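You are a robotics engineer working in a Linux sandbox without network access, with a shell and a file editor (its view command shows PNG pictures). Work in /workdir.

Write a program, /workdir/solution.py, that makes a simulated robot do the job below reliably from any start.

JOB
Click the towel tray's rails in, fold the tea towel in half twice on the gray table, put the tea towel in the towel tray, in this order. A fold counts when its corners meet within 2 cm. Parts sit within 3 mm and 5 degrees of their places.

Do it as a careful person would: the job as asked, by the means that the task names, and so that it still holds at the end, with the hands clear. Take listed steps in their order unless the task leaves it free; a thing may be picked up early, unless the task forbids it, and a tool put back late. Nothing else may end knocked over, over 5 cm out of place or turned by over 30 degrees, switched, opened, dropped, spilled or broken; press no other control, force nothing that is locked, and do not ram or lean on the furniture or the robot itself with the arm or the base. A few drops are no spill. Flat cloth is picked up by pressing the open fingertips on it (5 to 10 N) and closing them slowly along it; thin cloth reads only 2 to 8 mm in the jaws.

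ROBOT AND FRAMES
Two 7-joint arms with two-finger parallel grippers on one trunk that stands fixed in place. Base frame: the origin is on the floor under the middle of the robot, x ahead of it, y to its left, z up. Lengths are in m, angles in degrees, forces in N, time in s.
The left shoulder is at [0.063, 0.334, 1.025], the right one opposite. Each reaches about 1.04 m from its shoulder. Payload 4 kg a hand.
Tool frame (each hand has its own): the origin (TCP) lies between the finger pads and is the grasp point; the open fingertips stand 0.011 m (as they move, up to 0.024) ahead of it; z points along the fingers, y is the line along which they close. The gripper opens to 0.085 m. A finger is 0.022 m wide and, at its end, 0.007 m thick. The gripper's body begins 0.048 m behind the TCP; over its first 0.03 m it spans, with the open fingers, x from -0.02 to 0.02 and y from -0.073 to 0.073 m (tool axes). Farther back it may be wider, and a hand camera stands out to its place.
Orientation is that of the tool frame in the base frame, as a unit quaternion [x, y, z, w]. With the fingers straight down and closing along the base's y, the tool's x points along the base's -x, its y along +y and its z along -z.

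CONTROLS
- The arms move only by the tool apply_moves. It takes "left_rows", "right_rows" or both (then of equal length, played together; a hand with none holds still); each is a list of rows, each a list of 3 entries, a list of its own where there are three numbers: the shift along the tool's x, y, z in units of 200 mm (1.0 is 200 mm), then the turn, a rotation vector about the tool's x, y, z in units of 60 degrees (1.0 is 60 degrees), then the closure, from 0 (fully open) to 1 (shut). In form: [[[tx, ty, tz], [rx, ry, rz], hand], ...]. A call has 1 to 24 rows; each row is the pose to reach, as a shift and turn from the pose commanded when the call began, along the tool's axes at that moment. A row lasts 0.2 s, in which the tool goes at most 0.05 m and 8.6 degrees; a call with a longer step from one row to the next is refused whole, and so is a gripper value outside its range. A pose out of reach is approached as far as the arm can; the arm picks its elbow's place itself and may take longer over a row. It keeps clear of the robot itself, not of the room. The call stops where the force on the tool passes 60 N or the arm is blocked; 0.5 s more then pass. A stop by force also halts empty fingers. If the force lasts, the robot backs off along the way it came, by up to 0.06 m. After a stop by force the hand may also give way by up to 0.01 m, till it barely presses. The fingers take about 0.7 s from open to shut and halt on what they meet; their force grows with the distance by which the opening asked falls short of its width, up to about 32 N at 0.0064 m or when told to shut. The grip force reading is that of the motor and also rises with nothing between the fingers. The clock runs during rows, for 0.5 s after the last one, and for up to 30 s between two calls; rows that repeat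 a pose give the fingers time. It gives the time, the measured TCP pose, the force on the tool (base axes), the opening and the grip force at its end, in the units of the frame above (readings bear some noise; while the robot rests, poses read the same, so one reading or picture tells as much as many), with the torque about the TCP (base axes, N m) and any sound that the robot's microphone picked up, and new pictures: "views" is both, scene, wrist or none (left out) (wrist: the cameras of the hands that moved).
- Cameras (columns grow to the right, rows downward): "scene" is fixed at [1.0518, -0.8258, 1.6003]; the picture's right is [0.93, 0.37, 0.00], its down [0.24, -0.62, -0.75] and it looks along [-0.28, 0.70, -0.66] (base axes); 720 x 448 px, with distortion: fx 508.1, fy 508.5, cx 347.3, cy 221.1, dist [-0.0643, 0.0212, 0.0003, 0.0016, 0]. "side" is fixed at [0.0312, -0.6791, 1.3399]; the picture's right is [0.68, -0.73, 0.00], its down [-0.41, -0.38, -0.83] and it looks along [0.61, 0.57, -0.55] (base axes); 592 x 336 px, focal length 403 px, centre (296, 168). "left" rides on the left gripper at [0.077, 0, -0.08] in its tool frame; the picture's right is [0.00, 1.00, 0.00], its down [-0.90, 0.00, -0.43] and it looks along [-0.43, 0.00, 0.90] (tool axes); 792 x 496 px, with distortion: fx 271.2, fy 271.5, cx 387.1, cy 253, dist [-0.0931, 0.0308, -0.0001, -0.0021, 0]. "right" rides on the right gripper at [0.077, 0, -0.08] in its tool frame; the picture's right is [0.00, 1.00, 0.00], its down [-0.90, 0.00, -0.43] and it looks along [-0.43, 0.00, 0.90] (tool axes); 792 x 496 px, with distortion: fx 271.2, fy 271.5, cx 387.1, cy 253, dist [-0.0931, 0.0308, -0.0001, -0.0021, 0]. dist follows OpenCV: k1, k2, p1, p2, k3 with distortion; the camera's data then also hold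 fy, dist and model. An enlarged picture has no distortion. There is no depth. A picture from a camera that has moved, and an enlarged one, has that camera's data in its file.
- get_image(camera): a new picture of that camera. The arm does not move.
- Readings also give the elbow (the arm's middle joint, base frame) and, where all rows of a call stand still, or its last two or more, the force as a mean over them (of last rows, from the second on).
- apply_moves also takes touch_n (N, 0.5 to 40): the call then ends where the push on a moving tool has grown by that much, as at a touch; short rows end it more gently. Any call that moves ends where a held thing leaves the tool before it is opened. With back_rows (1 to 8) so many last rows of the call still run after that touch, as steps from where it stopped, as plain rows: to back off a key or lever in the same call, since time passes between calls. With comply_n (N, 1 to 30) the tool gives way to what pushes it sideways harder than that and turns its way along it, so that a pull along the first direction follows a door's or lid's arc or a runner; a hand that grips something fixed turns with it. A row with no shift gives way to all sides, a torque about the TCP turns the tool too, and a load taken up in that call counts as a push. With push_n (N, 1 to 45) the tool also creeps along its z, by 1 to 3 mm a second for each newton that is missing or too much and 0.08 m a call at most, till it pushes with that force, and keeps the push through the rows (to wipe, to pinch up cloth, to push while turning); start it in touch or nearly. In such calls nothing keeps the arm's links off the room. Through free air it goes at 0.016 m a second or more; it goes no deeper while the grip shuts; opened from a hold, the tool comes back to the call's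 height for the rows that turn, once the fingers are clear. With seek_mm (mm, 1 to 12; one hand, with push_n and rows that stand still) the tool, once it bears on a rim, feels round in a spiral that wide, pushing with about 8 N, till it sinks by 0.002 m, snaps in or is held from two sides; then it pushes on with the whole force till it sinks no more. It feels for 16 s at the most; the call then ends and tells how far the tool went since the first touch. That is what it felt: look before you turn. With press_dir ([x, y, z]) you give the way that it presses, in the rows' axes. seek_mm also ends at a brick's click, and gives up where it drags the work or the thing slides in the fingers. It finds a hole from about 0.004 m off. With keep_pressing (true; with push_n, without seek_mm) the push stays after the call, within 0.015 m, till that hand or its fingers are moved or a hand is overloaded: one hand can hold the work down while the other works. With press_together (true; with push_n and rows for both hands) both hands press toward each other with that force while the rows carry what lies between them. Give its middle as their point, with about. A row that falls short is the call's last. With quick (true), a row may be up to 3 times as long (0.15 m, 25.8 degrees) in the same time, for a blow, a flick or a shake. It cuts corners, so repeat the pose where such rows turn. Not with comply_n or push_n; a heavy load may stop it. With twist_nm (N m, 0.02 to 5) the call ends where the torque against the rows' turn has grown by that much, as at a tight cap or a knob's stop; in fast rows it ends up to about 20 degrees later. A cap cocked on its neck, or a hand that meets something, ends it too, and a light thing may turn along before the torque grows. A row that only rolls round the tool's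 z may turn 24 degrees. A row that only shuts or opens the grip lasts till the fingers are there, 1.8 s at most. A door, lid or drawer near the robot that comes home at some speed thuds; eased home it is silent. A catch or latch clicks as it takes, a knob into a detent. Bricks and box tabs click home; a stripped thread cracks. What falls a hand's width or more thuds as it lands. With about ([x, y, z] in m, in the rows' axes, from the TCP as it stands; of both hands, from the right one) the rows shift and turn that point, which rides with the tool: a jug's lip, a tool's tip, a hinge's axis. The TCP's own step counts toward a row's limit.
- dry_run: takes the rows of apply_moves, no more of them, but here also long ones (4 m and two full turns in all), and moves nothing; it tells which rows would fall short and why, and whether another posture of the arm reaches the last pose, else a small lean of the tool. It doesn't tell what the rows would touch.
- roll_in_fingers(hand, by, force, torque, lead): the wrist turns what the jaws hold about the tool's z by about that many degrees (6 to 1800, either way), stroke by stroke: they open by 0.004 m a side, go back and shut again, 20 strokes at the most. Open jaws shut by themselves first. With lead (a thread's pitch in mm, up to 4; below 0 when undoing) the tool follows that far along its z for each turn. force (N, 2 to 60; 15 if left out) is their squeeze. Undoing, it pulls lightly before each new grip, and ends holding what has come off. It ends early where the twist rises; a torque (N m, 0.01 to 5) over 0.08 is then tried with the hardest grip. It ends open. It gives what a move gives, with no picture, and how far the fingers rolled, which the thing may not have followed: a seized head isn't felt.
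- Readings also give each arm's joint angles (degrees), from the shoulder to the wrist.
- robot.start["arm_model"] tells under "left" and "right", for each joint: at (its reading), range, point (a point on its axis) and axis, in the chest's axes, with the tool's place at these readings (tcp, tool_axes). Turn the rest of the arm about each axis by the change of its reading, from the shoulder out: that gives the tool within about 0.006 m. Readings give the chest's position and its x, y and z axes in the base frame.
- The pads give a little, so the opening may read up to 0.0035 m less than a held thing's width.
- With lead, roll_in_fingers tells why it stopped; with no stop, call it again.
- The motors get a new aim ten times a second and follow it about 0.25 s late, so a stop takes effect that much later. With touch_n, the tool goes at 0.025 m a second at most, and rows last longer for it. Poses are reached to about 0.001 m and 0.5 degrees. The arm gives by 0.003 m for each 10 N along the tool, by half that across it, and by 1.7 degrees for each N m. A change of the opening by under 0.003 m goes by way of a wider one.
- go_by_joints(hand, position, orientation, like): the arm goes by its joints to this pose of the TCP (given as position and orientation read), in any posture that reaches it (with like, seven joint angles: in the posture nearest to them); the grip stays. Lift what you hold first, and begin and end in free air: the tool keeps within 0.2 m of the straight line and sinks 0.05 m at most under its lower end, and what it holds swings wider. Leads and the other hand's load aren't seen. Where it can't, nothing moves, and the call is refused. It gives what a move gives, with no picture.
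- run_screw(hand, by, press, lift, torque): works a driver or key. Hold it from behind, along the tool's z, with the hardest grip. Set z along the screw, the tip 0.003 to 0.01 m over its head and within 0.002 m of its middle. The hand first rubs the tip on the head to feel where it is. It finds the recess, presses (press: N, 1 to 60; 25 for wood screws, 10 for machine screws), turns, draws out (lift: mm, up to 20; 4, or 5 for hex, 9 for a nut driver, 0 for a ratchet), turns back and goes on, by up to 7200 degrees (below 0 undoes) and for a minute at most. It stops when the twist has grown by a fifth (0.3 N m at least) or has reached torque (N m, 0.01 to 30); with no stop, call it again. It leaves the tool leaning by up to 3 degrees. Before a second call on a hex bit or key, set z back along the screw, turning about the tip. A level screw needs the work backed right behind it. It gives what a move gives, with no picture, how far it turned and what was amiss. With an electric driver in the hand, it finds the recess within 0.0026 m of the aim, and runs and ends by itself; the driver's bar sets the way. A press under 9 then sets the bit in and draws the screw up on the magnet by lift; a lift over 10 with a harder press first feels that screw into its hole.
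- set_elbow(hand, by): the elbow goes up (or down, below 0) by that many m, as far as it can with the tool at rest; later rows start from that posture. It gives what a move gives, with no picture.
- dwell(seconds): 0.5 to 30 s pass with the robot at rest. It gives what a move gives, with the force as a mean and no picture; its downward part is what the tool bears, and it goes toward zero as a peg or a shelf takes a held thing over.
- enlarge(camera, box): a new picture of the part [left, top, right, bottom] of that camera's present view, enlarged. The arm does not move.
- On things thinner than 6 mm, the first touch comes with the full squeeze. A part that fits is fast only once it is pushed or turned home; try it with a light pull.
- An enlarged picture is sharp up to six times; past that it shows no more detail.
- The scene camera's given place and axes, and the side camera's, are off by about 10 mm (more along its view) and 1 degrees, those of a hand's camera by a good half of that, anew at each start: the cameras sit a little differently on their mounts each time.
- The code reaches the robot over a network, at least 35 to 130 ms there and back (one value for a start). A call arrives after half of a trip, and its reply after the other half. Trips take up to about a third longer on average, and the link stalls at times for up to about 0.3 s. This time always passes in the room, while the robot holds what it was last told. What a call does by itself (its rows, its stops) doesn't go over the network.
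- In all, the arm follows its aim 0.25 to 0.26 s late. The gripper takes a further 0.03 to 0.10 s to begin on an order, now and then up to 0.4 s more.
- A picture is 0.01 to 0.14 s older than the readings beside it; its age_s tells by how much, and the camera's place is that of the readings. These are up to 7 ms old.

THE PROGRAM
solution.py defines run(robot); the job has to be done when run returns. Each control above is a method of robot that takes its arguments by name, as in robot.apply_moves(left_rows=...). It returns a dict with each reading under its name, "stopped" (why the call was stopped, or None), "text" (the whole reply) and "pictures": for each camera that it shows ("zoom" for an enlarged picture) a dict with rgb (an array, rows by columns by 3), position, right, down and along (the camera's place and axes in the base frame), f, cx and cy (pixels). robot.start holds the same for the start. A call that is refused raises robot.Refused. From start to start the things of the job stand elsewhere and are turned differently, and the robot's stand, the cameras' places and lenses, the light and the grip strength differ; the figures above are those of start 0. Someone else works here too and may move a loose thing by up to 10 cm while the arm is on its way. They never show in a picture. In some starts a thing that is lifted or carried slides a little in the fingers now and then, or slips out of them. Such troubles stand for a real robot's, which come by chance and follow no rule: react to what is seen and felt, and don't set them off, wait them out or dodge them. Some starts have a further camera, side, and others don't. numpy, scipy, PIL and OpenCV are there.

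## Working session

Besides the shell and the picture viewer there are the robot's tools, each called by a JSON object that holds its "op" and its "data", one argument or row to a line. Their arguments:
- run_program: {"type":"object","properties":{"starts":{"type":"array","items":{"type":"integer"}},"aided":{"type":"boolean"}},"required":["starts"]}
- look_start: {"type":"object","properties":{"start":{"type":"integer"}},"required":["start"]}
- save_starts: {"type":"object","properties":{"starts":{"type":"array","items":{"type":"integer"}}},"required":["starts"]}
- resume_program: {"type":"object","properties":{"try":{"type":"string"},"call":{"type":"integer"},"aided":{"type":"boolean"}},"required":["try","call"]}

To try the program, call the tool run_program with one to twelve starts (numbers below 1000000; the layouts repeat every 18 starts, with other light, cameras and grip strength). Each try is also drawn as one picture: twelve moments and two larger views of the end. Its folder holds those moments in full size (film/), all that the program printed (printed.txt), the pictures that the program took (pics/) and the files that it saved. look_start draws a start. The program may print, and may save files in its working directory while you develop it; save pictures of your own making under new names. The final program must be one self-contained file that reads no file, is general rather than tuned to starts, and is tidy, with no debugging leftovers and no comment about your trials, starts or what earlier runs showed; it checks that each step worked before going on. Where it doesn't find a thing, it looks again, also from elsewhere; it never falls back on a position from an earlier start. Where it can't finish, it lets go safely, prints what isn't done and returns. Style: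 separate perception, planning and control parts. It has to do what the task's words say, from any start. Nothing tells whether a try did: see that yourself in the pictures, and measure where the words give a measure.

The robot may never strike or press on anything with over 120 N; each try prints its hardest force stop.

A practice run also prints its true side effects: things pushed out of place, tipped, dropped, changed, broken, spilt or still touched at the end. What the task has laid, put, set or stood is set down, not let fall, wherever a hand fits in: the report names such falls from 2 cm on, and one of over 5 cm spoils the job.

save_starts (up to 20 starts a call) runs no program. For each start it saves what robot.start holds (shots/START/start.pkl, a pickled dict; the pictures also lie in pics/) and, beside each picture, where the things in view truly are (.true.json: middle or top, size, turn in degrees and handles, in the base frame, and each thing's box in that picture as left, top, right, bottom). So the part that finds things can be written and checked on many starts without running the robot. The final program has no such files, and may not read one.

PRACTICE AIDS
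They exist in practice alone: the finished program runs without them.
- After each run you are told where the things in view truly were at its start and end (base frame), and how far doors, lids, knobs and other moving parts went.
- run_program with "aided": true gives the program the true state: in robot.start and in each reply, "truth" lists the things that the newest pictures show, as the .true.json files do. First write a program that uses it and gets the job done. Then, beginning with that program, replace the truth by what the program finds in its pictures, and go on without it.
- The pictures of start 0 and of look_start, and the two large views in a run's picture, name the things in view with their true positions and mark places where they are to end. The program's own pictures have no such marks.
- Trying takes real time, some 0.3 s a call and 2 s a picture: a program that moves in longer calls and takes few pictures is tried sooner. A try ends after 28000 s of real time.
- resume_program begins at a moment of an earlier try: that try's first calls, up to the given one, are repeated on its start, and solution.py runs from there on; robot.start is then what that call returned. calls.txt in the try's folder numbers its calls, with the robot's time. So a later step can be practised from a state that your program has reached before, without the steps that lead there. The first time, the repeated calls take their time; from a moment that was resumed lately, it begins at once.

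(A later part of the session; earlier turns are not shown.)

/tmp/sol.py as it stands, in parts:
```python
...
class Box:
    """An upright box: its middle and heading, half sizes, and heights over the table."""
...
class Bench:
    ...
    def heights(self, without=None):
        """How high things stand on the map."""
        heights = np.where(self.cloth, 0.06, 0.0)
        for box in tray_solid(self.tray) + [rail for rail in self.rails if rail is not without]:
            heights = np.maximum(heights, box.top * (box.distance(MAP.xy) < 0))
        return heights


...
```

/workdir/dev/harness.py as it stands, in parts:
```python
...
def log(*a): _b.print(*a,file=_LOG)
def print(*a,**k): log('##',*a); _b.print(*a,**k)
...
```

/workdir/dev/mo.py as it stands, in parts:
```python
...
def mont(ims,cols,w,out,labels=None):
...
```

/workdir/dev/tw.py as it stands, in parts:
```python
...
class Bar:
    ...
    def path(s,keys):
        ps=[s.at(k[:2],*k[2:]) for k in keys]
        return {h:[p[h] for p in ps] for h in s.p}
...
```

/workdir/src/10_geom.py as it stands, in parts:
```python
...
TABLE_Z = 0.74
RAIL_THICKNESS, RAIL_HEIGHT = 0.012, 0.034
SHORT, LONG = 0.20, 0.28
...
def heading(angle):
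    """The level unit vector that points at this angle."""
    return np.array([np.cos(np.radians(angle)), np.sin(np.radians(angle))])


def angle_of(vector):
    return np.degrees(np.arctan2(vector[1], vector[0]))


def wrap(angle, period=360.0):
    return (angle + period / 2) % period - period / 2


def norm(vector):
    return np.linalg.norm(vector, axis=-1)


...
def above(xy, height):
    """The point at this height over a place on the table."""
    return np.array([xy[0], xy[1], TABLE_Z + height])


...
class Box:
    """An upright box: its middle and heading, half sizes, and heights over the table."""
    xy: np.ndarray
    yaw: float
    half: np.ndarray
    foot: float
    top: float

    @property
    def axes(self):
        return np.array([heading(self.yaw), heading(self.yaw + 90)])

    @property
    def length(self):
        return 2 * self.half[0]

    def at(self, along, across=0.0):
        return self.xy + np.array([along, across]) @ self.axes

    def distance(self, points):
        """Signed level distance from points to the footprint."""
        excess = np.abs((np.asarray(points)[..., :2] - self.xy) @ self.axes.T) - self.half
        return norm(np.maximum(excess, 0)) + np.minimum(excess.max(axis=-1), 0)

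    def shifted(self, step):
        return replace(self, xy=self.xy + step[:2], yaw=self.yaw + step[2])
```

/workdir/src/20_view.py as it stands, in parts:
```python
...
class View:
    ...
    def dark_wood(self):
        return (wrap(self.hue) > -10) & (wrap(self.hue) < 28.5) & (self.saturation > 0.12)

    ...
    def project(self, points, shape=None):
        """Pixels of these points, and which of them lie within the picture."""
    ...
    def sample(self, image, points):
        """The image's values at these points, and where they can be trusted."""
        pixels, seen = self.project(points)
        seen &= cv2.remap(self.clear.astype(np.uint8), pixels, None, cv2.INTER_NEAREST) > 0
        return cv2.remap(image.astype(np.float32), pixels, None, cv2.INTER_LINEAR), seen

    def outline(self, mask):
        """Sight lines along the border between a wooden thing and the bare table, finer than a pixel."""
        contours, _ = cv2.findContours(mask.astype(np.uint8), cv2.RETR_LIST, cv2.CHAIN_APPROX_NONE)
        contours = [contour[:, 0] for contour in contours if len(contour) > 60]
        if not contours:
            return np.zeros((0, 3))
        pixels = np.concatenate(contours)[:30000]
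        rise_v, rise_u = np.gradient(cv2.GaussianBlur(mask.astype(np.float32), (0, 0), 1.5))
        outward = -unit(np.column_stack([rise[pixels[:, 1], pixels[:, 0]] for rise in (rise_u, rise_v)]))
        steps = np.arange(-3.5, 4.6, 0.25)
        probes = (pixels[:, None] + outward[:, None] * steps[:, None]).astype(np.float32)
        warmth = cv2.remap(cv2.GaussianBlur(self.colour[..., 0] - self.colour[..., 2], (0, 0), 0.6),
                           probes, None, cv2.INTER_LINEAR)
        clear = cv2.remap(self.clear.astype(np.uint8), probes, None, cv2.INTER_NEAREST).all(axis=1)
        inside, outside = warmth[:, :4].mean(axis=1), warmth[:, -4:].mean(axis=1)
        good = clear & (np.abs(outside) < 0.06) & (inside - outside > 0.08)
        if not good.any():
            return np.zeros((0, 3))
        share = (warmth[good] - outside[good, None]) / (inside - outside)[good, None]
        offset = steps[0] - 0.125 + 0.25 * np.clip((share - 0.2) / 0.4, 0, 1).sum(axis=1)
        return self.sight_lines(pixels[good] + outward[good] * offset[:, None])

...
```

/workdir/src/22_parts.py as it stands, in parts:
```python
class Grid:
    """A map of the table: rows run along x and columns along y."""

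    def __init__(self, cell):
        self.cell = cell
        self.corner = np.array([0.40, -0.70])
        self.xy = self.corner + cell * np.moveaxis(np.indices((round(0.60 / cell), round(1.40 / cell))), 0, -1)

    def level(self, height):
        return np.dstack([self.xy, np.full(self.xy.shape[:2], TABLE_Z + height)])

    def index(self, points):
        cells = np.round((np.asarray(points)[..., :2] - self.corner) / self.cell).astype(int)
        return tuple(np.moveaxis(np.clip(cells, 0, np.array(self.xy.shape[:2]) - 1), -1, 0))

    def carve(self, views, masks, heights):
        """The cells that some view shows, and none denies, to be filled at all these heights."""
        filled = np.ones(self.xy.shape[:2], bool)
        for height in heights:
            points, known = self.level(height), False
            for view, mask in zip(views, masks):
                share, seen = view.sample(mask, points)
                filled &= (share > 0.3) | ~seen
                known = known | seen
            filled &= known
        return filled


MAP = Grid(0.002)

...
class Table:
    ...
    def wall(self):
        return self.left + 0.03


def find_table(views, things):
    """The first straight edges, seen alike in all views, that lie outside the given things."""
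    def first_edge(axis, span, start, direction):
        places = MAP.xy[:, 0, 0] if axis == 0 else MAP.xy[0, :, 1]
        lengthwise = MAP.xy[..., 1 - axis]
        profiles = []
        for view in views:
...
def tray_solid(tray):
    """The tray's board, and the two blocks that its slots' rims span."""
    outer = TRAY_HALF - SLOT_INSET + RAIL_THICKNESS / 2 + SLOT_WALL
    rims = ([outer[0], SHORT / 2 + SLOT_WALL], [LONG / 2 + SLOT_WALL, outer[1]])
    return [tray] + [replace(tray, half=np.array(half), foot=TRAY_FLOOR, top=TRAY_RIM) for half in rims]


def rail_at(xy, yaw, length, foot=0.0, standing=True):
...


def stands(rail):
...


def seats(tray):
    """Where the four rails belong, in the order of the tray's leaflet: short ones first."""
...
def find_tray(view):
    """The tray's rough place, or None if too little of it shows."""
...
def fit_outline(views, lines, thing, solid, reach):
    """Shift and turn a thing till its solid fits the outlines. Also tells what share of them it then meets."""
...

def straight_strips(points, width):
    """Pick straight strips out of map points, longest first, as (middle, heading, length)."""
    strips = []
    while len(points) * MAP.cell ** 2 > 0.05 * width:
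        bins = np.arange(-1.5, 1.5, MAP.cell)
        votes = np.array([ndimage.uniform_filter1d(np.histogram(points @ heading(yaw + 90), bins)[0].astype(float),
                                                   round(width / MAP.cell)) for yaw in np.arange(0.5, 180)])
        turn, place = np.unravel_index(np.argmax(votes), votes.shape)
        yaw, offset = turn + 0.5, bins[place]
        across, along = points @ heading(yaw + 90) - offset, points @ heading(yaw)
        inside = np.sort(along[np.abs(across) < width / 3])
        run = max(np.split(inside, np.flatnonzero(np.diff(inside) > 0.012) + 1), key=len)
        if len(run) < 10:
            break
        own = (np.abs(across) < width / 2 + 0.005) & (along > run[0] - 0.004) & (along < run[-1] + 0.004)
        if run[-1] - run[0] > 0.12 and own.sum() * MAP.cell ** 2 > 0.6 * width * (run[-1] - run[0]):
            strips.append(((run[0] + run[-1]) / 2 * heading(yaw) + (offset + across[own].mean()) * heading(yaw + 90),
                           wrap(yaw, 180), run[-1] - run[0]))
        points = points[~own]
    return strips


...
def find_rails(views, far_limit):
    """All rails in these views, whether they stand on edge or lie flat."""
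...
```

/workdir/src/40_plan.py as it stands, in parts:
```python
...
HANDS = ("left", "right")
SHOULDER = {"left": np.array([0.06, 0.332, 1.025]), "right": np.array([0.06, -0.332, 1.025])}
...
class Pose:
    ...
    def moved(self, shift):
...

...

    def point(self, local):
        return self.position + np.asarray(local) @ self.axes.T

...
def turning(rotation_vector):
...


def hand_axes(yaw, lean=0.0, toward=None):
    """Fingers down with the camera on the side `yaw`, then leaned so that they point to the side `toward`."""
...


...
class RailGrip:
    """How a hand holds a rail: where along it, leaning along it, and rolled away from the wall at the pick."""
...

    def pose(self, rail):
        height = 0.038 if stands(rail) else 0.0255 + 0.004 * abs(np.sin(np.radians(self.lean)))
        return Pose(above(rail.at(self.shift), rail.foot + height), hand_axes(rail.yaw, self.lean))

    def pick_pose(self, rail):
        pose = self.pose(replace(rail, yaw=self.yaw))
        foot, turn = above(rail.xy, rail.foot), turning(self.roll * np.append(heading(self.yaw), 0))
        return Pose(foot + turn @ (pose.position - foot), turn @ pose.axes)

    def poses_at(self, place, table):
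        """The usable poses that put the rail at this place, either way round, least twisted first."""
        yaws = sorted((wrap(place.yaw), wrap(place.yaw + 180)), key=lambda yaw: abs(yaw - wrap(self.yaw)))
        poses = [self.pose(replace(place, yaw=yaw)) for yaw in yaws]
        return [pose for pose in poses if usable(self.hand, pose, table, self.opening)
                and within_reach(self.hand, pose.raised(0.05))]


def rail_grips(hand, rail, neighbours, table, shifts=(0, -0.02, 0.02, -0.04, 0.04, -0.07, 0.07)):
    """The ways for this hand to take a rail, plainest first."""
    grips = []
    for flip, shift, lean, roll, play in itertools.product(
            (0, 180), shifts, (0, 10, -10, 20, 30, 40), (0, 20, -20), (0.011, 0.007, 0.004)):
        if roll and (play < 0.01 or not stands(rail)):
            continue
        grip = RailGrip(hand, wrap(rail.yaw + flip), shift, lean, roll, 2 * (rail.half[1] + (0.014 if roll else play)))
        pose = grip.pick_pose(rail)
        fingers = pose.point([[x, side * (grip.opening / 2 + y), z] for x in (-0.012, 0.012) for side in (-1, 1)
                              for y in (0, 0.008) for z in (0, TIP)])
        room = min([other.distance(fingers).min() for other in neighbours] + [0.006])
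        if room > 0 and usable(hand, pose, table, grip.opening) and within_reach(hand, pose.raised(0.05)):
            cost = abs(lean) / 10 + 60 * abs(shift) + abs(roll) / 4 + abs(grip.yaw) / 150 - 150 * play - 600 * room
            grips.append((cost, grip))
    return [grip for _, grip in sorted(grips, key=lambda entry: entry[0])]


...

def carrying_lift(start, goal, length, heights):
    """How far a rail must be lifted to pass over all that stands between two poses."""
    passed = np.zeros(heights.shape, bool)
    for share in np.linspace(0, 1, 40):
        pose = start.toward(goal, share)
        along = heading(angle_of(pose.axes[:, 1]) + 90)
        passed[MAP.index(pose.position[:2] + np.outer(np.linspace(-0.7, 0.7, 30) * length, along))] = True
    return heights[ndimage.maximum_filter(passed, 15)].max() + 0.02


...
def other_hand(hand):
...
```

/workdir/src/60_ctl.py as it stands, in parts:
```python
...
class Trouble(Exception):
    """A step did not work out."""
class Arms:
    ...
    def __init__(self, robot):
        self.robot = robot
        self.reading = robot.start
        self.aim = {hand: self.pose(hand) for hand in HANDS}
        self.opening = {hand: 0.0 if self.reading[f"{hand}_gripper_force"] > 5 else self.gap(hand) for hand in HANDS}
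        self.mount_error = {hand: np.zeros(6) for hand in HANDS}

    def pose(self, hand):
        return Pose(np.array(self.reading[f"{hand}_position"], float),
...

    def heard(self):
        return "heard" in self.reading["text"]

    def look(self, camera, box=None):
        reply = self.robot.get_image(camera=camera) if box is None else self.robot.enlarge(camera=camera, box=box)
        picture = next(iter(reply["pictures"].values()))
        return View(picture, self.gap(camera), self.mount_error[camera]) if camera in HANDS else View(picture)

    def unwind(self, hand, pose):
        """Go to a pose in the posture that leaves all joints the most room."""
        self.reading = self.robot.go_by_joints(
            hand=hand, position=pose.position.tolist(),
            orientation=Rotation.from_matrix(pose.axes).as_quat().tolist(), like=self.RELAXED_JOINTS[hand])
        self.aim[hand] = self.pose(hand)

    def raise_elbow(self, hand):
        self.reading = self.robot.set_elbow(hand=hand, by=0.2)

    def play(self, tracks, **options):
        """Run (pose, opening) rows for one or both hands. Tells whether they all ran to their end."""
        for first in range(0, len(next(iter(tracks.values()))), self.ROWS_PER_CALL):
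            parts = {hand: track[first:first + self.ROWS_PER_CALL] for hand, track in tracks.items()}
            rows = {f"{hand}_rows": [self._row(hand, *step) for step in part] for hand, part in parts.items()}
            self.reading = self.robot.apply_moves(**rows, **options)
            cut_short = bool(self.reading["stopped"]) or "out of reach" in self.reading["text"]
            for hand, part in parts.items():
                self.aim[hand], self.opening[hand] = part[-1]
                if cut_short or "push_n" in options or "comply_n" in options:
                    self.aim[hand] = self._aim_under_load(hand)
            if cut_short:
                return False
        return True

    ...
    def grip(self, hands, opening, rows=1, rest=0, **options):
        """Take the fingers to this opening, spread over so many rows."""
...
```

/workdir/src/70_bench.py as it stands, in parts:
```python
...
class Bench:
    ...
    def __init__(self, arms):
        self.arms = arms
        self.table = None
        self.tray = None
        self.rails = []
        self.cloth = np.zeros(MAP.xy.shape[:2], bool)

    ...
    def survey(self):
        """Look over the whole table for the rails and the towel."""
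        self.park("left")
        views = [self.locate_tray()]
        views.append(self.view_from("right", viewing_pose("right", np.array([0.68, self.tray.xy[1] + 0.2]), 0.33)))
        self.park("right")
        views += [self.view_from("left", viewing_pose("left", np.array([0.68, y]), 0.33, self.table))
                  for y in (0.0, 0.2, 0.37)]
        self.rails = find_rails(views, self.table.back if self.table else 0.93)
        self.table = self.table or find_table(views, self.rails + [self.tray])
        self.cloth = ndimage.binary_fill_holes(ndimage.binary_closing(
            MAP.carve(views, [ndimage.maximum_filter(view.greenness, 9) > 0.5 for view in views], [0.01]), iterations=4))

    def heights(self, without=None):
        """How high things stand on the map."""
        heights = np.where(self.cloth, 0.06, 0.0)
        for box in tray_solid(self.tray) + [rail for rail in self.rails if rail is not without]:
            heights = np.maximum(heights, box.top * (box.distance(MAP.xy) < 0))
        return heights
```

```bash
cd /workdir && cp -r src /tmp/src_bak_ctx && python3 - <<'E'
import re
def sub(f,a,b):
    s=open(f).read(); assert s.count(a)==1,(f,a,s.count(a)); open(f,'w').write(s.replace(a,b))
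sub('src/10_geom.py','''    """An upright box: its middle and heading, half sizes, and heights over the table."""''','''    """A box: its middle and heading, half sizes, heights over the table, and how steeply it climbs ahead."""''')
sub('src/10_geom.py','''    top: float

''','''    top: float
    slope: float = 0.0

''')
sub('src/10_geom.py','''    def at(self, along, across=0.0):''','''    @property
    def centre(self):
        return above(self.xy, (self.foot + self.top) / 2)

    def at(self, along, across=0.0):''')
sub('src/20_view.py','''    def outline(self, mask):''','''    def covered(self, boxes, margin):
        """The pixels that these boxes cover when grown by a margin."""
        mask = np.zeros(self.hue.shape, np.uint8)
        for box in boxes:
            cuts = np.linspace(-1, 1, 9) * (box.half[0] + margin)
            for ends in zip(cuts, cuts[1:]):
                pixels, seen = self.project(np.array([above(box.at(along, side * (box.half[1] + margin)), height)
                                                      for along in ends for side in (-1, 1)
                                                      for height in (box.foot, box.top)]))
                if seen.any():
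                    cv2.fillConvexPoly(mask, np.round(cv2.convexHull(pixels)).astype(np.int32), 1)
        return mask > 0

    def outline(self, mask):''')
s=open('src/22_parts.py').read()
s=s.replace('''class Grid:''','''def carve(views, masks, points):
    """The points that some view shows, and none denies, to be filled."""
    filled, known = True, False
    for view, mask in zip(views, masks):
        share, seen = view.sample(mask, points)
        filled, known = filled & ((share > 0.3) | ~seen), known | seen
    return filled & known


class Grid:''')
a=s.index('        """The cells that some view shows, and none denies'); b=s.index('MAP = Grid')
s=s[:a]+'''        """The cells that are filled at all these heights."""
        return np.all([carve(views, masks, self.level(height)) for height in heights], axis=0)


'''+s[b:]
a=s.index('def straight_strips')
s=s[:a]+'''def longest_run(values, gap):
    values = np.sort(values)
    return max(np.split(values, np.flatnonzero(np.diff(values) > gap) + 1), key=len)


def rail_length(seen_length):
    return LONG if seen_length > (SHORT + LONG) / 2 else SHORT


def straight_strips(points, width):
    """Pick straight strips out of map points, longest first, as (middle, heading, length)."""
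    strips = []
    while len(points) * MAP.cell ** 2 > 0.05 * RAIL_THICKNESS:
        bins = np.arange(-1.5, 1.5, MAP.cell)
        votes = np.array([ndimage.gaussian_filter1d(np.histogram(points @ heading(yaw + 90), bins)[0].astype(float),
                                                    0.3 * width / MAP.cell) for yaw in np.arange(0.5, 180)])
        turn, place = np.unravel_index(np.argmax(votes), votes.shape)
        yaw, offset = turn + 0.5, bins[place]
        across, along = points @ heading(yaw + 90) - offset, points @ heading(yaw)
        run = longest_run(along[np.abs(across) < width / 3], width)
        if len(run) < 10:
            break
        own = (np.abs(across) < width / 2 + 0.005) & (along > run[0] - 0.004) & (along < run[-1] + 0.004)
        if run[-1] - run[0] > 0.1 and own.sum() * MAP.cell ** 2 > 0.6 * RAIL_THICKNESS * (run[-1] - run[0]):
            strips.append(((run[0] + run[-1]) / 2 * heading(yaw) + (offset + across[own].mean()) * heading(yaw + 90),
                           wrap(yaw, 180), rail_length(run[-1] - run[0])))
        points = points[~own]
    return strips


def alongside(rail, other):
    """Whether most of one rail runs within a finger's width of the other."""
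    return max(np.mean(second.distance([first.at(along) for along in np.linspace(-1, 1, 11) * first.half[0]]) < 0.018)
               for first, second in ((rail, other), (other, rail))) > 0.6


def stands_free(views, rail, others):
    """Whether the views show dark wood all over this rail, and none beside it but that of the others."""
    for view in views:
        body = view.covered([rail], -0.002) & view.clear
        if body.sum() > 300 and abs((view.origin[:2] - rail.xy) @ rail.axes[1]) < 0.8 * (view.origin[2] - TABLE_Z):
            beside = view.covered([rail], 0.011) & ~view.covered([rail, *others], 0.004) & view.clear
            log('free', rail.xy, view.dark_wood[body].mean(), view.dark_wood[beside].mean())
            if view.dark_wood[body].mean() < 0.7 or view.dark_wood[beside].mean() > 0.3:
                return False
    return True


def find_standing_rails(views, area, fitted):
    """The rails that stand on edge in this area of the table, apart from the fitted ones."""
    masks = [ndimage.binary_dilation(view.dark_wood) for view in views]
    lines = [view.outline(view.dark_wood)[::2] for view in views]
    rails = []
    for strip in straight_strips(MAP.xy[MAP.carve(views, masks, [0.010, 0.032]) & area], RAIL_THICKNESS):
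        rail, quality = fit_outline(views, lines, rail_at(*strip), lambda box: [box], 0.009)
        log('strip', rail.xy, rail.yaw, rail.length, quality)
        if quality > 0.6 and not any(alongside(rail, other) for other in rails + fitted):
            rails.append(rail)
    return [rail for rail in rails if stands_free(views, rail, rails + fitted)]


def find_stray_rails(views, area, known):
    """Roughly where the rails are that lie flat, or on top of something."""
    masks = [view.dark_wood & ~view.covered(known, 0.004) for view in views]
    cells = np.any([MAP.carve(views, masks, [height]) for height in np.arange(0.006, 0.08, 0.012)], axis=0)
    rails = []
    for strip in straight_strips(MAP.xy[ndimage.binary_opening(cells, iterations=2) & area], RAIL_HEIGHT):
        rail = rail_at(*strip, foot=0.015, standing=False)
        if not any(alongside(rail, other) for other in rails):
            rails.append(rail)
    return rails


def measure_stray_rail(views, rough, others):
    """A rail that lies anyhow, from where several views see its middle line. None if they do not show it."""
    along, across = np.meshgrid(np.arange(-0.24, 0.24, 0.004), np.arange(-0.055, 0.055, 0.001), indexing="ij")
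    level = np.dstack([rough.xy + np.dstack([along, across]) @ rough.axes, np.full(along.shape, rough.centre[2])])
    sightings = []
    for view in views:
        dark, seen = view.sample(view.dark_wood, level)
        doubtful = ndimage.binary_dilation(~seen | (view.sample(view.covered(others, 0.003), level)[0] > 0),
                                           border_value=1)
        camera = (view.origin[:2] - rough.xy) @ rough.axes[1]
        for row in np.flatnonzero(((dark > 0.5) & ~doubtful).sum(axis=1) > 8):
            run = longest_run(np.flatnonzero((dark[row] > 0.5) & ~doubtful[row]), 3)
            if 8 < np.ptp(run) < 50 and not doubtful[row, [run[0] - 1, run[-1] + 1]].any():
                middle = across[row, run[[0, -1]]].mean()
                slant = (camera - middle) / (view.origin[2] - rough.centre[2])
                sightings.append((along[row, 0], middle, slant, np.ptp(across[row, run])))
    if len(sightings) < 30:
        return None
    places, middles, slants, widths = np.array(sightings).T
    terms = np.column_stack([np.ones_like(places), places, -slants, -slants * places])
    offset, turn, rise, climb = least_squares(lambda line: np.append(terms @ line - middles, 0.01 * line), np.zeros(4),
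                                              loss="soft_l1", f_scale=0.0005).x
    steps = along[:, 0]
    axis = np.column_stack([rough.xy + np.column_stack([steps, offset + turn * steps]) @ rough.axes,
                            rough.centre[2] + rise + climb * steps])
    run = longest_run(np.flatnonzero(carve(views, [view.dark_wood for view in views], axis[None])), 4)
    if len(run) < 25:
        return None
    start, end = axis[run[[0, -1]]]
    standing = np.median(widths - (RAIL_HEIGHT + RAIL_THICKNESS) / 2 * (1 + np.abs(slants))) < 0
    foot = (start[2] + end[2]) / 2 - TABLE_Z - (RAIL_HEIGHT if standing else RAIL_THICKNESS) / 2
    log('stray', start, end, norm(end - start), foot, np.median(widths), len(places))
    rail = rail_at((start + end)[:2] / 2, angle_of(end - start), rail_length(norm(end - start)), 0.0, standing)
    return rail if foot < 0.003 else replace(rail, foot=foot, top=foot + rail.top, slope=np.degrees(np.arctan(climb)))


def shows_rail(view, rail):
    """Whether the view has dark wood all along the top of this rail."""
    line = np.array([[above(rail.at(along), rail.top - 0.003) for along in np.linspace(-0.93, 0.93, 60) * rail.half[0]]])
    dark, seen = view.sample(view.dark_wood, line)
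    return seen.sum() > 10 and dark[seen].mean() > 0.85
'''
open('src/22_parts.py','w').write(s)
E
cat > dev/surveys.py <<'E'
import sys; sys.path.insert(0,'/workdir/dev')
from lib import *
sol.log=(lambda *a: print('    ',*[round(x,2) if isinstance(x,float) else x for x in a])) if '-v' in sys.argv else (lambda *a:0)
def surveys(run):
    fs=sorted(glob.glob(f'/workdir/runs/{run}/p*.pkl'),key=lambda f:int(f.split('/p')[-1].split('_')[0])); cams=[f.split('_')[-1][:-4] for f in fs]
    for i in range(len(fs)-4):
        if cams[i:i+5]==['right','right','left','left','left'] and i>6: yield fs[i:i+5]
if __name__=='__main__':
  for run in [a for a in sys.argv[1:] if a[0]!='-']:
    for fs in list(surveys(run))[:4]:
        vs=[view(f) for f in fs]; t=time.time()
        tray,q=fit_outline(vs[:1],[vs[0].outline(vs[0].light_wood)],find_tray(vs[0]),tray_solid,0.03)
        fitted=[s for s in seats(tray) if shows_rail(vs[0],s)]
        area=(MAP.xy[...,0]<0.936)&(MAP.xy[...,1]<tray.xy[1]+0.93)
        R=find_standing_rails(vs,area,fitted); S=find_stray_rails(vs,area,R+fitted)
        f=lambda r:f"({r.xy[0]:.3f},{r.xy[1]:.3f},{r.yaw:.0f},{r.length})"
        print(run,fs[0].split('/')[-1][:4],'fit',len(fitted),'stand',*map(f,R),'STRAY',*map(f,S),'%.1fs'%(time.time()-t))
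E
python3 dev/surveys.py -v 010_start4 010_start3 2>&1 | cut -c1-200 | head -120
```

```text
     strip [0.662 0.439] 26.21 0.28 1.0
     strip [0.662 0.304] -0.24 0.28 1.0
     strip [0.649 0.546] -8.71 0.2 0.98
     strip [ 0.636 -0.139] 32.61 0.2 0.98
     free [0.662 0.439] 1.0 0.0
     free [0.662 0.439] 1.0 0.0
     free [0.662 0.304] 1.0 0.0
     free [0.662 0.304] 1.0 0.0
     free [0.649 0.546] 1.0 0.0
     free [ 0.636 -0.139] 1.0 0.0
     free [ 0.636 -0.139] 1.0 0.0
     free [ 0.636 -0.139] 1.0 0.0
     free [ 0.636 -0.139] 1.0 0.0
010_start4 p026 fit 0 stand (0.662,0.439,26,0.28) (0.662,0.304,-0,0.28) (0.649,0.546,-9,0.2) (0.636,-0.139,33,0.2) STRAY 2.4s
     strip [0.662 0.439] 26.18 0.28 1.0
     strip [0.662 0.304] -0.27 0.28 1.0
     strip [0.65  0.546] -8.64 0.2 0.98
     strip [ 0.451 -0.348] 89.79 0.2 1.0
     free [0.662 0.439] 1.0 0.0
     free [0.662 0.439] 1.0 0.0
     free [0.662 0.304] 1.0 0.0
     free [0.662 0.304] 1.0 0.0
     free [0.65  0.546] 1.0 0.0
010_start4 p081 fit 1 stand (0.662,0.439,26,0.28) (0.662,0.304,-0,0.28) (0.650,0.546,-9,0.2) STRAY 1.3s
     strip [0.662 0.439] 26.22 0.28 1.0
     strip [0.662 0.304] -0.26 0.28 1.0
     strip [0.649 0.546] -8.5 0.2 0.99
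     strip [ 0.451 -0.353] 89.79 0.2 1.0
     free [0.662 0.439] 1.0 0.0
     free [0.662 0.439] 1.0 0.0
     free [0.662 0.304] 1.0 0.0
     free [0.662 0.304] 1.0 0.0
     free [0.649 0.546] 1.0 0.0
010_start4 p096 fit 1 stand (0.662,0.439,26,0.28) (0.662,0.304,-0,0.28) (0.649,0.546,-9,0.2) STRAY 1.3s
     strip [0.662 0.439] 26.25 0.28 0.99
     strip [0.662 0.304] -0.25 0.28 1.0
     strip [0.649 0.546] -8.58 0.2 0.98
     strip [ 0.451 -0.347] 89.81 0.2 1.0
     free [0.662 0.439] 1.0 0.0
     free [0.662 0.439] 1.0 0.0
     free [0.662 0.304] 1.0 0.0
     free [0.662 0.304] 1.0 0.0
     free [0.649 0.546] 1.0 0.0
010_start4 p111 fit 1 stand (0.662,0.439,26,0.28) (0.662,0.304,-0,0.28) (0.649,0.546,-9,0.2) STRAY 1.6s
     strip [0.654 0.45 ] -2.22 0.28 0.97
     strip [0.68  0.348] 14.22 0.28 1.0
     strip [0.649 0.167] -28.51 0.2 1.0
     strip [ 0.663 -0.143] -11.72 0.2 0.99
     free [0.654 0.45 ] 1.0 0.1
     free [0.654 0.45 ] 1.0 0.13
     free [0.68  0.348] 1.0 0.0
     free [0.68  0.348] 1.0 0.0
     free [0.649 0.167] 1.0 0.0
     free [0.649 0.167] 1.0 0.0
     free [0.649 0.167] 1.0 0.0
     free [ 0.663 -0.143] 1.0 0.0
     free [ 0.663 -0.143] 1.0 0.0
010_start3 p026 fit 0 stand (0.654,0.450,-2,0.28) (0.680,0.348,14,0.28) (0.649,0.167,-29,0.2) (0.663,-0.143,-12,0.2) STRAY 1.8s
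     strip [0.654 0.45 ] -2.21 0.28 0.99
     strip [0.652 0.265] 35.65 0.28 0.67
     strip [ 0.747 -0.453] -89.96 0.2 0.86
     strip [ 0.442 -0.457] 90.19 0.2 1.0
     free [0.654 0.45 ] 1.0 0.19
     free [0.654 0.45 ] 1.0 0.13
     free [0.652 0.265] 0.95 0.0
     free [0.652 0.265] 0.96 0.41
010_start3 p143 fit 2 stand (0.654,0.450,-2,0.28) STRAY (0.649,0.273,36,0.28) 1.5s
     strip [0.654 0.45 ] -2.19 0.28 0.99
     strip [0.646 0.243] 43.25 0.28 0.61
     strip [ 0.751 -0.457] -90.01 0.2 0.92
     strip [ 0.442 -0.459] 90.11 0.2 1.0
     free [0.654 0.45 ] 1.0 0.11
     free [0.654 0.45 ] 1.0 0.09
     free [0.646 0.243] 0.96 0.0
     free [0.646 0.243] 0.96 0.41
010_start3 p173 fit 2 stand (0.654,0.450,-2,0.28) STRAY (0.643,0.251,44,0.28) 1.7s
     strip [0.654 0.45 ] -2.24 0.28 1.0
     strip [0.594 0.127] 89.87 0.28 0.92
     strip [ 0.746 -0.453] -90.12 0.2 0.85
     strip [ 0.442 -0.459] 90.18 0.2 1.0
     strip [0.591 0.151] 89.87 0.2 0.9
     strip [0.609 0.089] 88.42 0.2 0.82
     free [0.654 0.45 ] 1.0 0.12
     free [0.654 0.45 ] 1.0 0.12
     free [0.594 0.127] 1.0 0.39
010_start3 p225 fit 2 stand (0.654,0.450,-2,0.28) STRAY (0.594,0.121,90,0.28) 2.2s
```

```bash
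cd /workdir && python3 - <<'E'
import sys; sys.path.insert(0,'dev')
from surveys import *
ims=[]
for run,k in (('010_start3',1),('010_start4',0)):
    fs=list(surveys(run))[k]; v=view(fs[-1]); im=v.p['rgb'][:,:,::-1].copy(); ims.append(im.copy()); im[v.dark_wood]=(255,0,255); ims.append(im)
mo.mont(ims,2,1400,'v/m.png')
E
python3 dev/surveys.py -v 010_start6 010_start0 009_start21 009_start22 009_start28 009_start30 008_start5 008_start10 008_start12 2>&1 | grep -v "1.0 0.0$" | grep -v "strip.* \(1.0\|0.9.*\)$" | cut -c1-200 | head -90
```

```text
010_start6 p026 fit 0 stand (0.742,0.464,-4,0.28) (0.694,0.347,-4,0.28) (0.659,0.509,3,0.2) (0.714,-0.130,-5,0.2) STRAY 2.4s
     strip [0.694 0.347] -3.78 0.28 0.89
     free [0.583 0.035] 0.89 0.0
010_start6 p117 fit 1 stand (0.742,0.464,-3,0.28) (0.694,0.347,-4,0.28) (0.583,0.035,-89,0.2) STRAY 2.1s
     free [0.77  0.302] 0.99 0.0
010_start0 p026 fit 0 stand (0.654,0.440,-7,0.28) (0.770,0.302,7,0.28) (0.769,0.366,4,0.2) (0.685,-0.139,24,0.2) STRAY 2.2s
009_start21 p017 fit 0 stand (0.658,-0.145,-12,0.2) STRAY 1.1s
     strip [ 0.642 -0.142] 31.74 0.2 0.73
     free [ 0.642 -0.142] 0.98 0.0
     free [ 0.642 -0.142] 0.96 0.0
     free [ 0.642 -0.142] 0.97 0.0
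     free [ 0.642 -0.142] 0.68 0.05
009_start22 p017 fit 0 stand STRAY (0.626,-0.150,32,0.2) 1.7s
     strip [ 0.751 -0.173] -5.12 0.2 0.72
     free [ 0.751 -0.173] 0.86 0.12
     free [ 0.751 -0.173] 0.78 0.05
009_start28 p017 fit 0 stand (0.751,-0.173,-5,0.2) STRAY 1.6s
     free [ 0.657 -0.103] 0.99 0.01
009_start30 p017 fit 0 stand (0.657,-0.103,61,0.2) STRAY 1.0s
```

View /workdir/v/m.png

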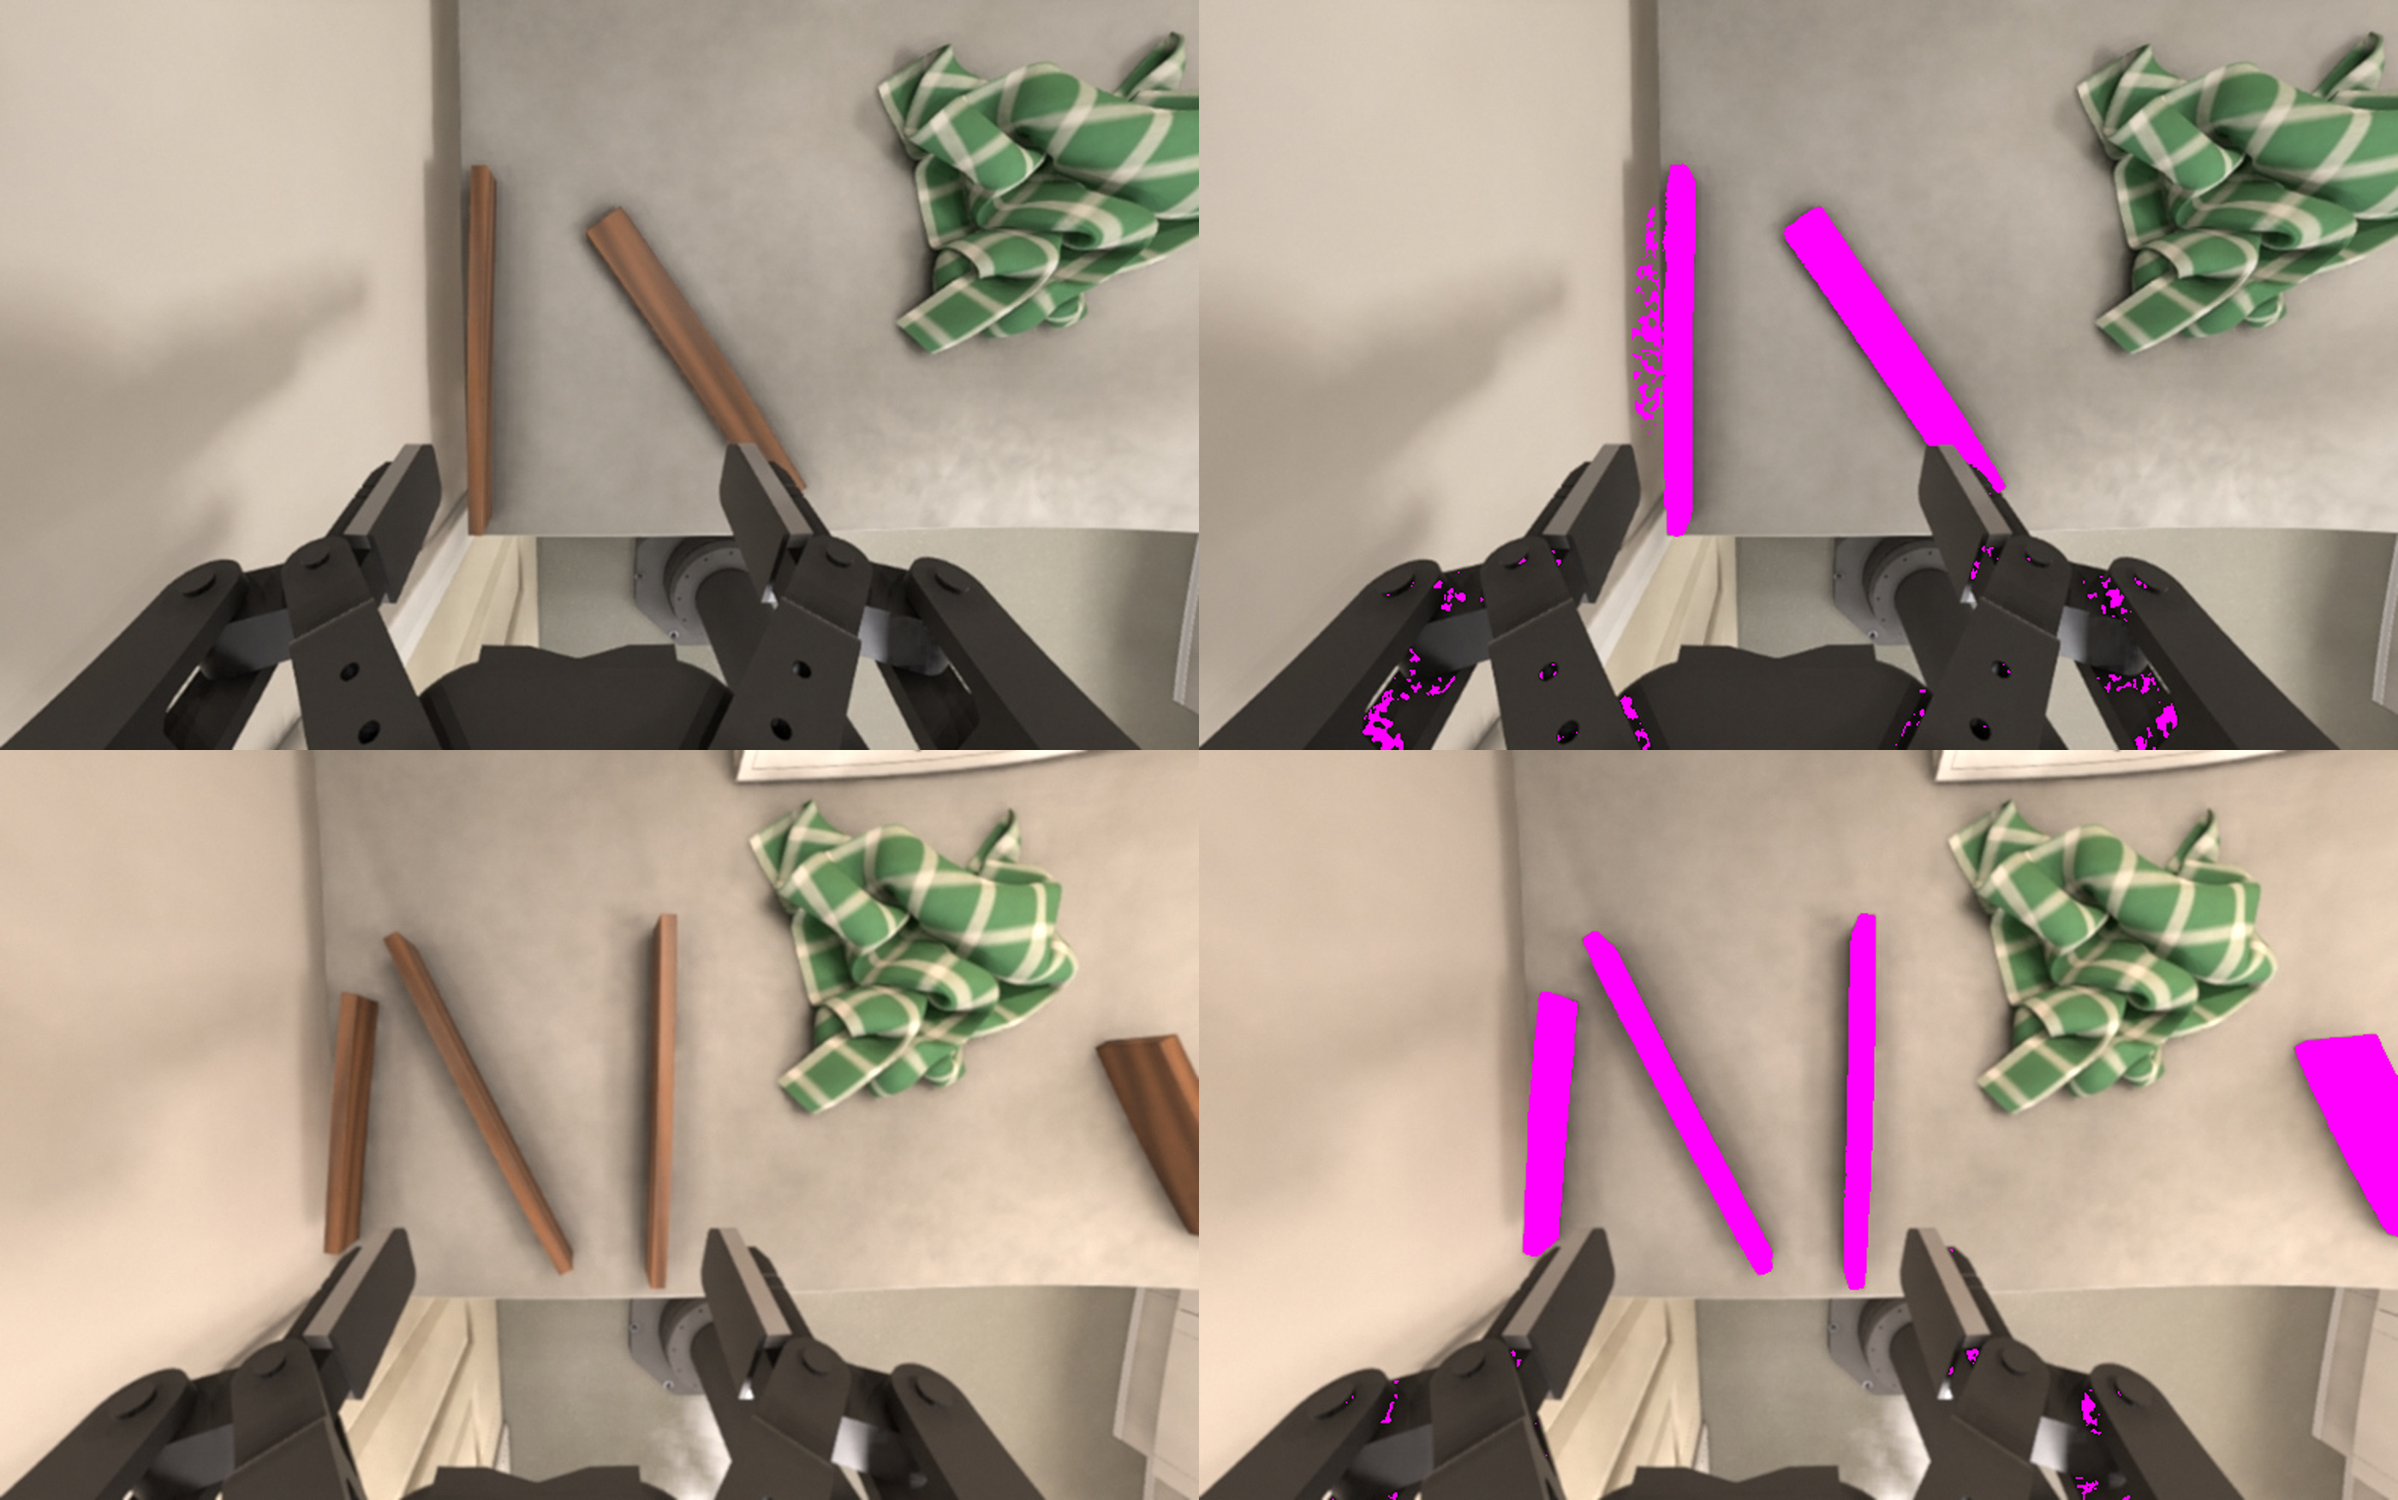

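```bash
cd /workdir && python3 - <<'E'
import sys; sys.path.insert(0,'dev')
from surveys import *
for run in ('010_start3','010_start4','010_start6','010_start0','009_start21','009_start22','009_start28','009_start30','008_start5','008_start10','008_start12'):
    fs=sorted(glob.glob(f'runs/{run}/p*_[lr]*.pkl'))[:24]; H=np.zeros(10); worst=0
    for f in fs:
        v=view(f); m=ndimage.binary_erosion(v.dark_wood&v.clear,iterations=2)&v.covered([Box(np.array([0.7,0]),90,np.array([0.58,0.2]),0,0.03)],0)
        h=np.histogram(v.saturation[m],[0.12,0.14,0.16,0.18,0.2,0.23,0.26,0.3,0.4,0.5,1])[0]; H+=h
        if h.sum()>1000 and h[:3].sum()/h.sum()>worst: worst=h[:3].sum()/h.sum(); wf=f
    print(run,len(fs),(100*H/max(1,H.sum())).round(1),round(worst,2),wf)
E
```

```text
010_start3 24 [ 0.6  0.4  0.1  0.1  0.1  0.5  3.5 33.4 55.6  5.8] 0.13 runs/010_start3/p128_left.pkl
010_start4 24 [ 0.   0.   0.   0.   0.2  0.7  4.5 35.3 53.5  5.8] 0 runs/010_start3/p128_left.pkl
010_start6 24 [ 0.   0.1  0.3  0.4  2.1  5.  10.5 28.1 47.2  6.2] 0.02 runs/010_start6/p016_right.pkl
010_start0 24 [ 0.   0.1  0.6  1.1  2.4  3.7  9.4 32.1 36.8 13.9] 0.09 runs/010_start0/p042_right.pkl
009_start21 16 [ 0.   0.1  0.8  1.2  1.5  3.2  6.2 27.2 54.2  5.6] 0.13 runs/009_start21/p021_left.pkl
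009_start22 16 [ 0.1  0.1  0.2  1.8  4.8  8.  14.3 32.6 34.8  3. ] 0.06 runs/009_start22/p013_right.pkl
009_start28 16 [ 0.   0.   0.4  0.9  2.   3.3  6.5 41.6 32.6 12.7] 0.02 runs/009_start28/p017_right.pkl
009_start30 16 [ 0.   0.2  0.4  0.8  2.5  6.5 12.1 40.3 33.9  3.3] 0.04 runs/009_start30/p031_left.pkl
008_start5 0 [0. 0. 0. 0. 0. 0. 0. 0. 0. 0.] 0 runs/009_start30/p031_left.pkl
008_start10 0 [0. 0. 0. 0. 0. 0. 0. 0. 0. 0.] 0 runs/009_start30/p031_left.pkl
008_start12 0 [0. 0. 0. 0. 0. 0. 0. 0. 0. 0.] 0 runs/009_start30/p031_left.pkl
```

```bash
cd /workdir && python3 - <<'E'
import sys; sys.path.insert(0,'dev')
from surveys import *
for f in ('010_start3/p128_left','010_start3/p152_left','010_start6/p016_right','010_start0/p042_right','009_start21/p021_left','009_start22/p013_right','009_start28/p017_right','009_start30/p031_left'):
    v=view(f'runs/{f}.pkl'); m=ndimage.binary_erosion(v.dark_wood&v.clear,iterations=2)&v.covered([Box(np.array([0.7,0]),90,np.array([0.58,0.2]),0,0.03)],0)&(v.saturation<0.2)
    print(f,m.sum(),'hue',np.percentile(wrap(v.hue[m]),[2,20,50,80,98]).round(0),'val',np.percentile(v.value[m],[2,50,98]).round(2))
E
```

```text
010_start3/p128_left 1448 hue [22. 24. 26. 27. 28.] val [0.66 0.7  0.75]
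010_start3/p152_left 121 hue [23. 24. 26. 27. 28.] val [0.66 0.68 0.75]
010_start6/p016_right 290 hue [11. 12. 13. 15. 17.] val [0.94 0.98 1.04]
010_start0/p042_right 1045 hue [11. 13. 15. 16. 17.] val [0.67 0.77 0.82]
009_start21/p021_left 569 hue [12. 15. 17. 18. 20.] val [0.8  0.99 1.08]
009_start22/p013_right 375 hue [14. 16. 18. 19. 21.] val [0.91 1.   1.04]
009_start28/p017_right 1702 hue [19. 21. 22. 24. 25.] val [0.68 0.77 0.8 ]
009_start30/p031_left 696 hue [14. 15. 16. 18. 19.] val [0.78 0.95 1.06]
```

```bash
cd /workdir && cat > dev/ed.py <<'E'
def sub(f,a,b):
    f='/workdir/src/'+f; s=open(f).read(); assert s.count(a)==1,(f,a,s.count(a)); open(f,'w').write(s.replace(a,b))
def between(f,a,b,new):
    f='/workdir/src/'+f; s=open(f).read(); i=s.index(a); j=s.index(b,i) if b else len(s); open(f,'w').write(s[:i]+new+s[j:])
E
PYTHONPATH=dev python3 - <<'E'
from ed import *
sub('20_view.py','''        return (wrap(self.hue) > -10) & (wrap(self.hue) < 28.5) & (self.saturation > 0.12)''',
'''        hue = wrap(self.hue)
        return (hue > -10) & (hue < 28.5) & (self.saturation > np.interp(hue, [16, 28], [0.12, 0.18]))''')
sub('22_parts.py','view.dark_wood[beside].mean() > 0.3:','view.dark_wood[beside].mean() > 0.27:')
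sub('40_plan.py','''    def point(self, local):''','''    def turned(self, pivot, axis_yaw, angle):
        """The pose turned about a level axis through a point."""
        turn = turning(angle * np.append(heading(axis_yaw), 0))
        return Pose(pivot + turn @ (self.position - pivot), turn @ self.axes)

    def backed(self, distance):
        return self.moved(-distance * self.axes[:, 2])

    def point(self, local):''')
between('40_plan.py','    def pose(self, rail):','    def poses_at','''    def pose(self, rail):
        height = 0.038 if stands(rail) else 0.025 + 0.004 * abs(np.sin(np.radians(self.lean)))
        return Pose(above(rail.at(self.shift), rail.foot + height), hand_axes(rail.yaw, self.lean))

    def pick_pose(self, rail):
        pose = self.pose(replace(rail, yaw=self.yaw))
        return pose.turned(above(rail.xy, rail.foot), self.yaw, self.roll).turned(rail.centre, rail.yaw - 90, rail.slope)

''')
sub('40_plan.py','''        room = min([other.distance(fingers).min() for other in neighbours] + [0.006])''',
'''        room = min([other.distance(fingers).min() for other in neighbours if other.top > rail.foot + 0.005] + [0.006])''')
sub('40_plan.py','''def carrying_lift(''','''def handover(grip, rail, heights, table):
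    """How a rail that is held flat passes to the other hand, which then has it on edge.

    Both hands lean 45 degrees toward each other. Gives the rail's place, the taker's grip and both poses.
    """
    def height_under(xy):
        return heights[Box(xy, 0, np.array([rail.half[0] + 0.02, 0.12]), 0, 0).distance(MAP.xy) < 0].max()

    xy = min((np.array([table.front + x, y]) for x in (0.08, 0.12) for y in np.arange(-0.12, 0.13, 0.03)),
             key=lambda xy: height_under(xy) + 0.1 * abs(xy[1]) - 0.1 * xy[0])
    level = height_under(xy) + 0.035
    knuckles = grip.shift - 0.07 * np.sin(np.radians(grip.lean))
    shift = min((shift for shift in np.arange(-0.08, 0.085, 0.005)
                 if min(abs(shift - grip.shift), abs(shift - knuckles)) > 0.052), key=lambda shift: abs(shift - 0.001))
    taker = RailGrip(other_hand(grip.hand), 0.0, shift, 0.0, 0.0, 0.045)
    flat = rail_at(xy, 0.0, rail.length, level - RAIL_THICKNESS / 2, standing=False)
    upright = rail_at(xy, 0.0, rail.length, level - RAIL_HEIGHT / 2)
    return upright, taker, {each.hand: each.pose(held).turned(held.centre, 0, -45 * np.sign(SHOULDER[each.hand][1]))
                            for each, held in ((grip, flat), (taker, upright))}


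def freeing_shift(rail, neighbours, table):
    """The shift that takes a hemmed-in rail farthest from its neighbours and the table's edges."""
    def room(shift):
        line = np.array([rail.at(along) for along in np.linspace(-1, 1, 15) * rail.half[0]]) + shift
        gaps = np.min([other.distance(line) for other in neighbours], axis=0)
        x, y = rail.xy + shift
        return (min(gaps[5:10].max(), x - table.front, table.back - 0.1 - x, table.left - 0.05 - y, y - table.right)
                + 3 * min(0, gaps.min() - rail.half[1]))

    return max((0.05 * heading(angle) for angle in range(0, 360, 20)), key=room)


def carrying_lift(''')

sub('60_ctl.py','''    def heard(self):
        return "heard" in self.reading["text"]

    def look(self, camera, box=None):
        reply = self.robot.get_image(camera=camera) if box is None else self.robot.enlarge(camera=camera, box=box)
        picture = next(iter(reply["pictures"].values()))
''','''    def _call(self, control, **arguments):
        try:
            reply = getattr(self.robot, control)(**arguments)
        except self.robot.Refused as refusal:
            raise Trouble(f"the robot refused a call ({refusal})") from refusal
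        self.clicks += "snap" in reply["text"]
        return reply

    def look(self, camera):
        picture = self._call("get_image", camera=camera)["pictures"][camera]
''')
sub('60_ctl.py','''        self.reading = self.robot.go_by_joints(
            hand=hand,''','''        self.reading = self._call(
            "go_by_joints", hand=hand,''')
sub('60_ctl.py','self.robot.set_elbow(hand=hand, by=0.2)','self._call("set_elbow", hand=hand, by=0.2)')
sub('60_ctl.py','self.robot.apply_moves(**rows, **options)','self._call("apply_moves", **rows, **options)')
sub('60_ctl.py','''        self.mount_error = {hand: np.zeros(6) for hand in HANDS}
''','''        self.mount_error = {hand: np.zeros(6) for hand in HANDS}
        self.clicks = 0
''')

sub('70_bench.py','''        self.rails = []
''','''        self.filled_seats = set()
        self.rails, self.strays = [], []
''')
between('70_bench.py','        self.rails = find_rails(','        self.cloth = ndimage','''        area = self.table.area if self.table else MAP.xy[..., 0] < 0.93
        self.rails = find_standing_rails(views, area, self.fitted)
        self.table = self.table or find_table(views, self.rails + [self.tray])
        self.strays = find_stray_rails(views, self.table.area, self.rails + self.fitted)
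        del self.strays[max(0, 4 - len(self.rails + self.fitted)):]
''')
between('70_bench.py','    def heights(',None,'''    @property
    def fitted(self):
        return [seats(self.tray)[index] for index in self.filled_seats]

    def rails_besides(self, rail):
        return [other for other in self.rails + self.strays + self.fitted if other is not rail]

    def forget(self, rail):
        self.rails, self.strays = ([other for other in rails if other is not rail] for rails in (self.rails, self.strays))

    def heights(self):
        """How high things stand on the map."""
        heights = np.where(self.cloth, 0.06, 0.0)
        for box in tray_solid(self.tray) + self.rails_besides(None):
            heights = np.maximum(heights, box.top * (box.distance(MAP.xy) < 0))
        return heights


''')
sub('22_parts.py','''        return self.left + 0.03

''','''        return self.left + 0.03

    @property
    def area(self):
        """The map cells where a rail may be."""
        x, y = np.moveaxis(MAP.xy, -1, 0)
        return (x < self.back) & (y > self.right - 0.05) & (y < self.wall)

''')
E
grep -n "rails_besides\|heights(" src/*.py
```

```text
src/70_bench.py:116:    def rails_besides(self, rail):
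src/70_bench.py:122:    def heights(self):
src/70_bench.py:125:        for box in tray_solid(self.tray) + self.rails_besides(None):
src/72_rails.py:120:        level = grip.pose(replace(rail, foot=carrying_lift(start, goal, rail.length, self.bench.heights()))).position[2]
src/72_rails.py:151:        places = resting_places(rail.length, bench.heights(without=rail) > 0, bench.table, rail.xy)
```

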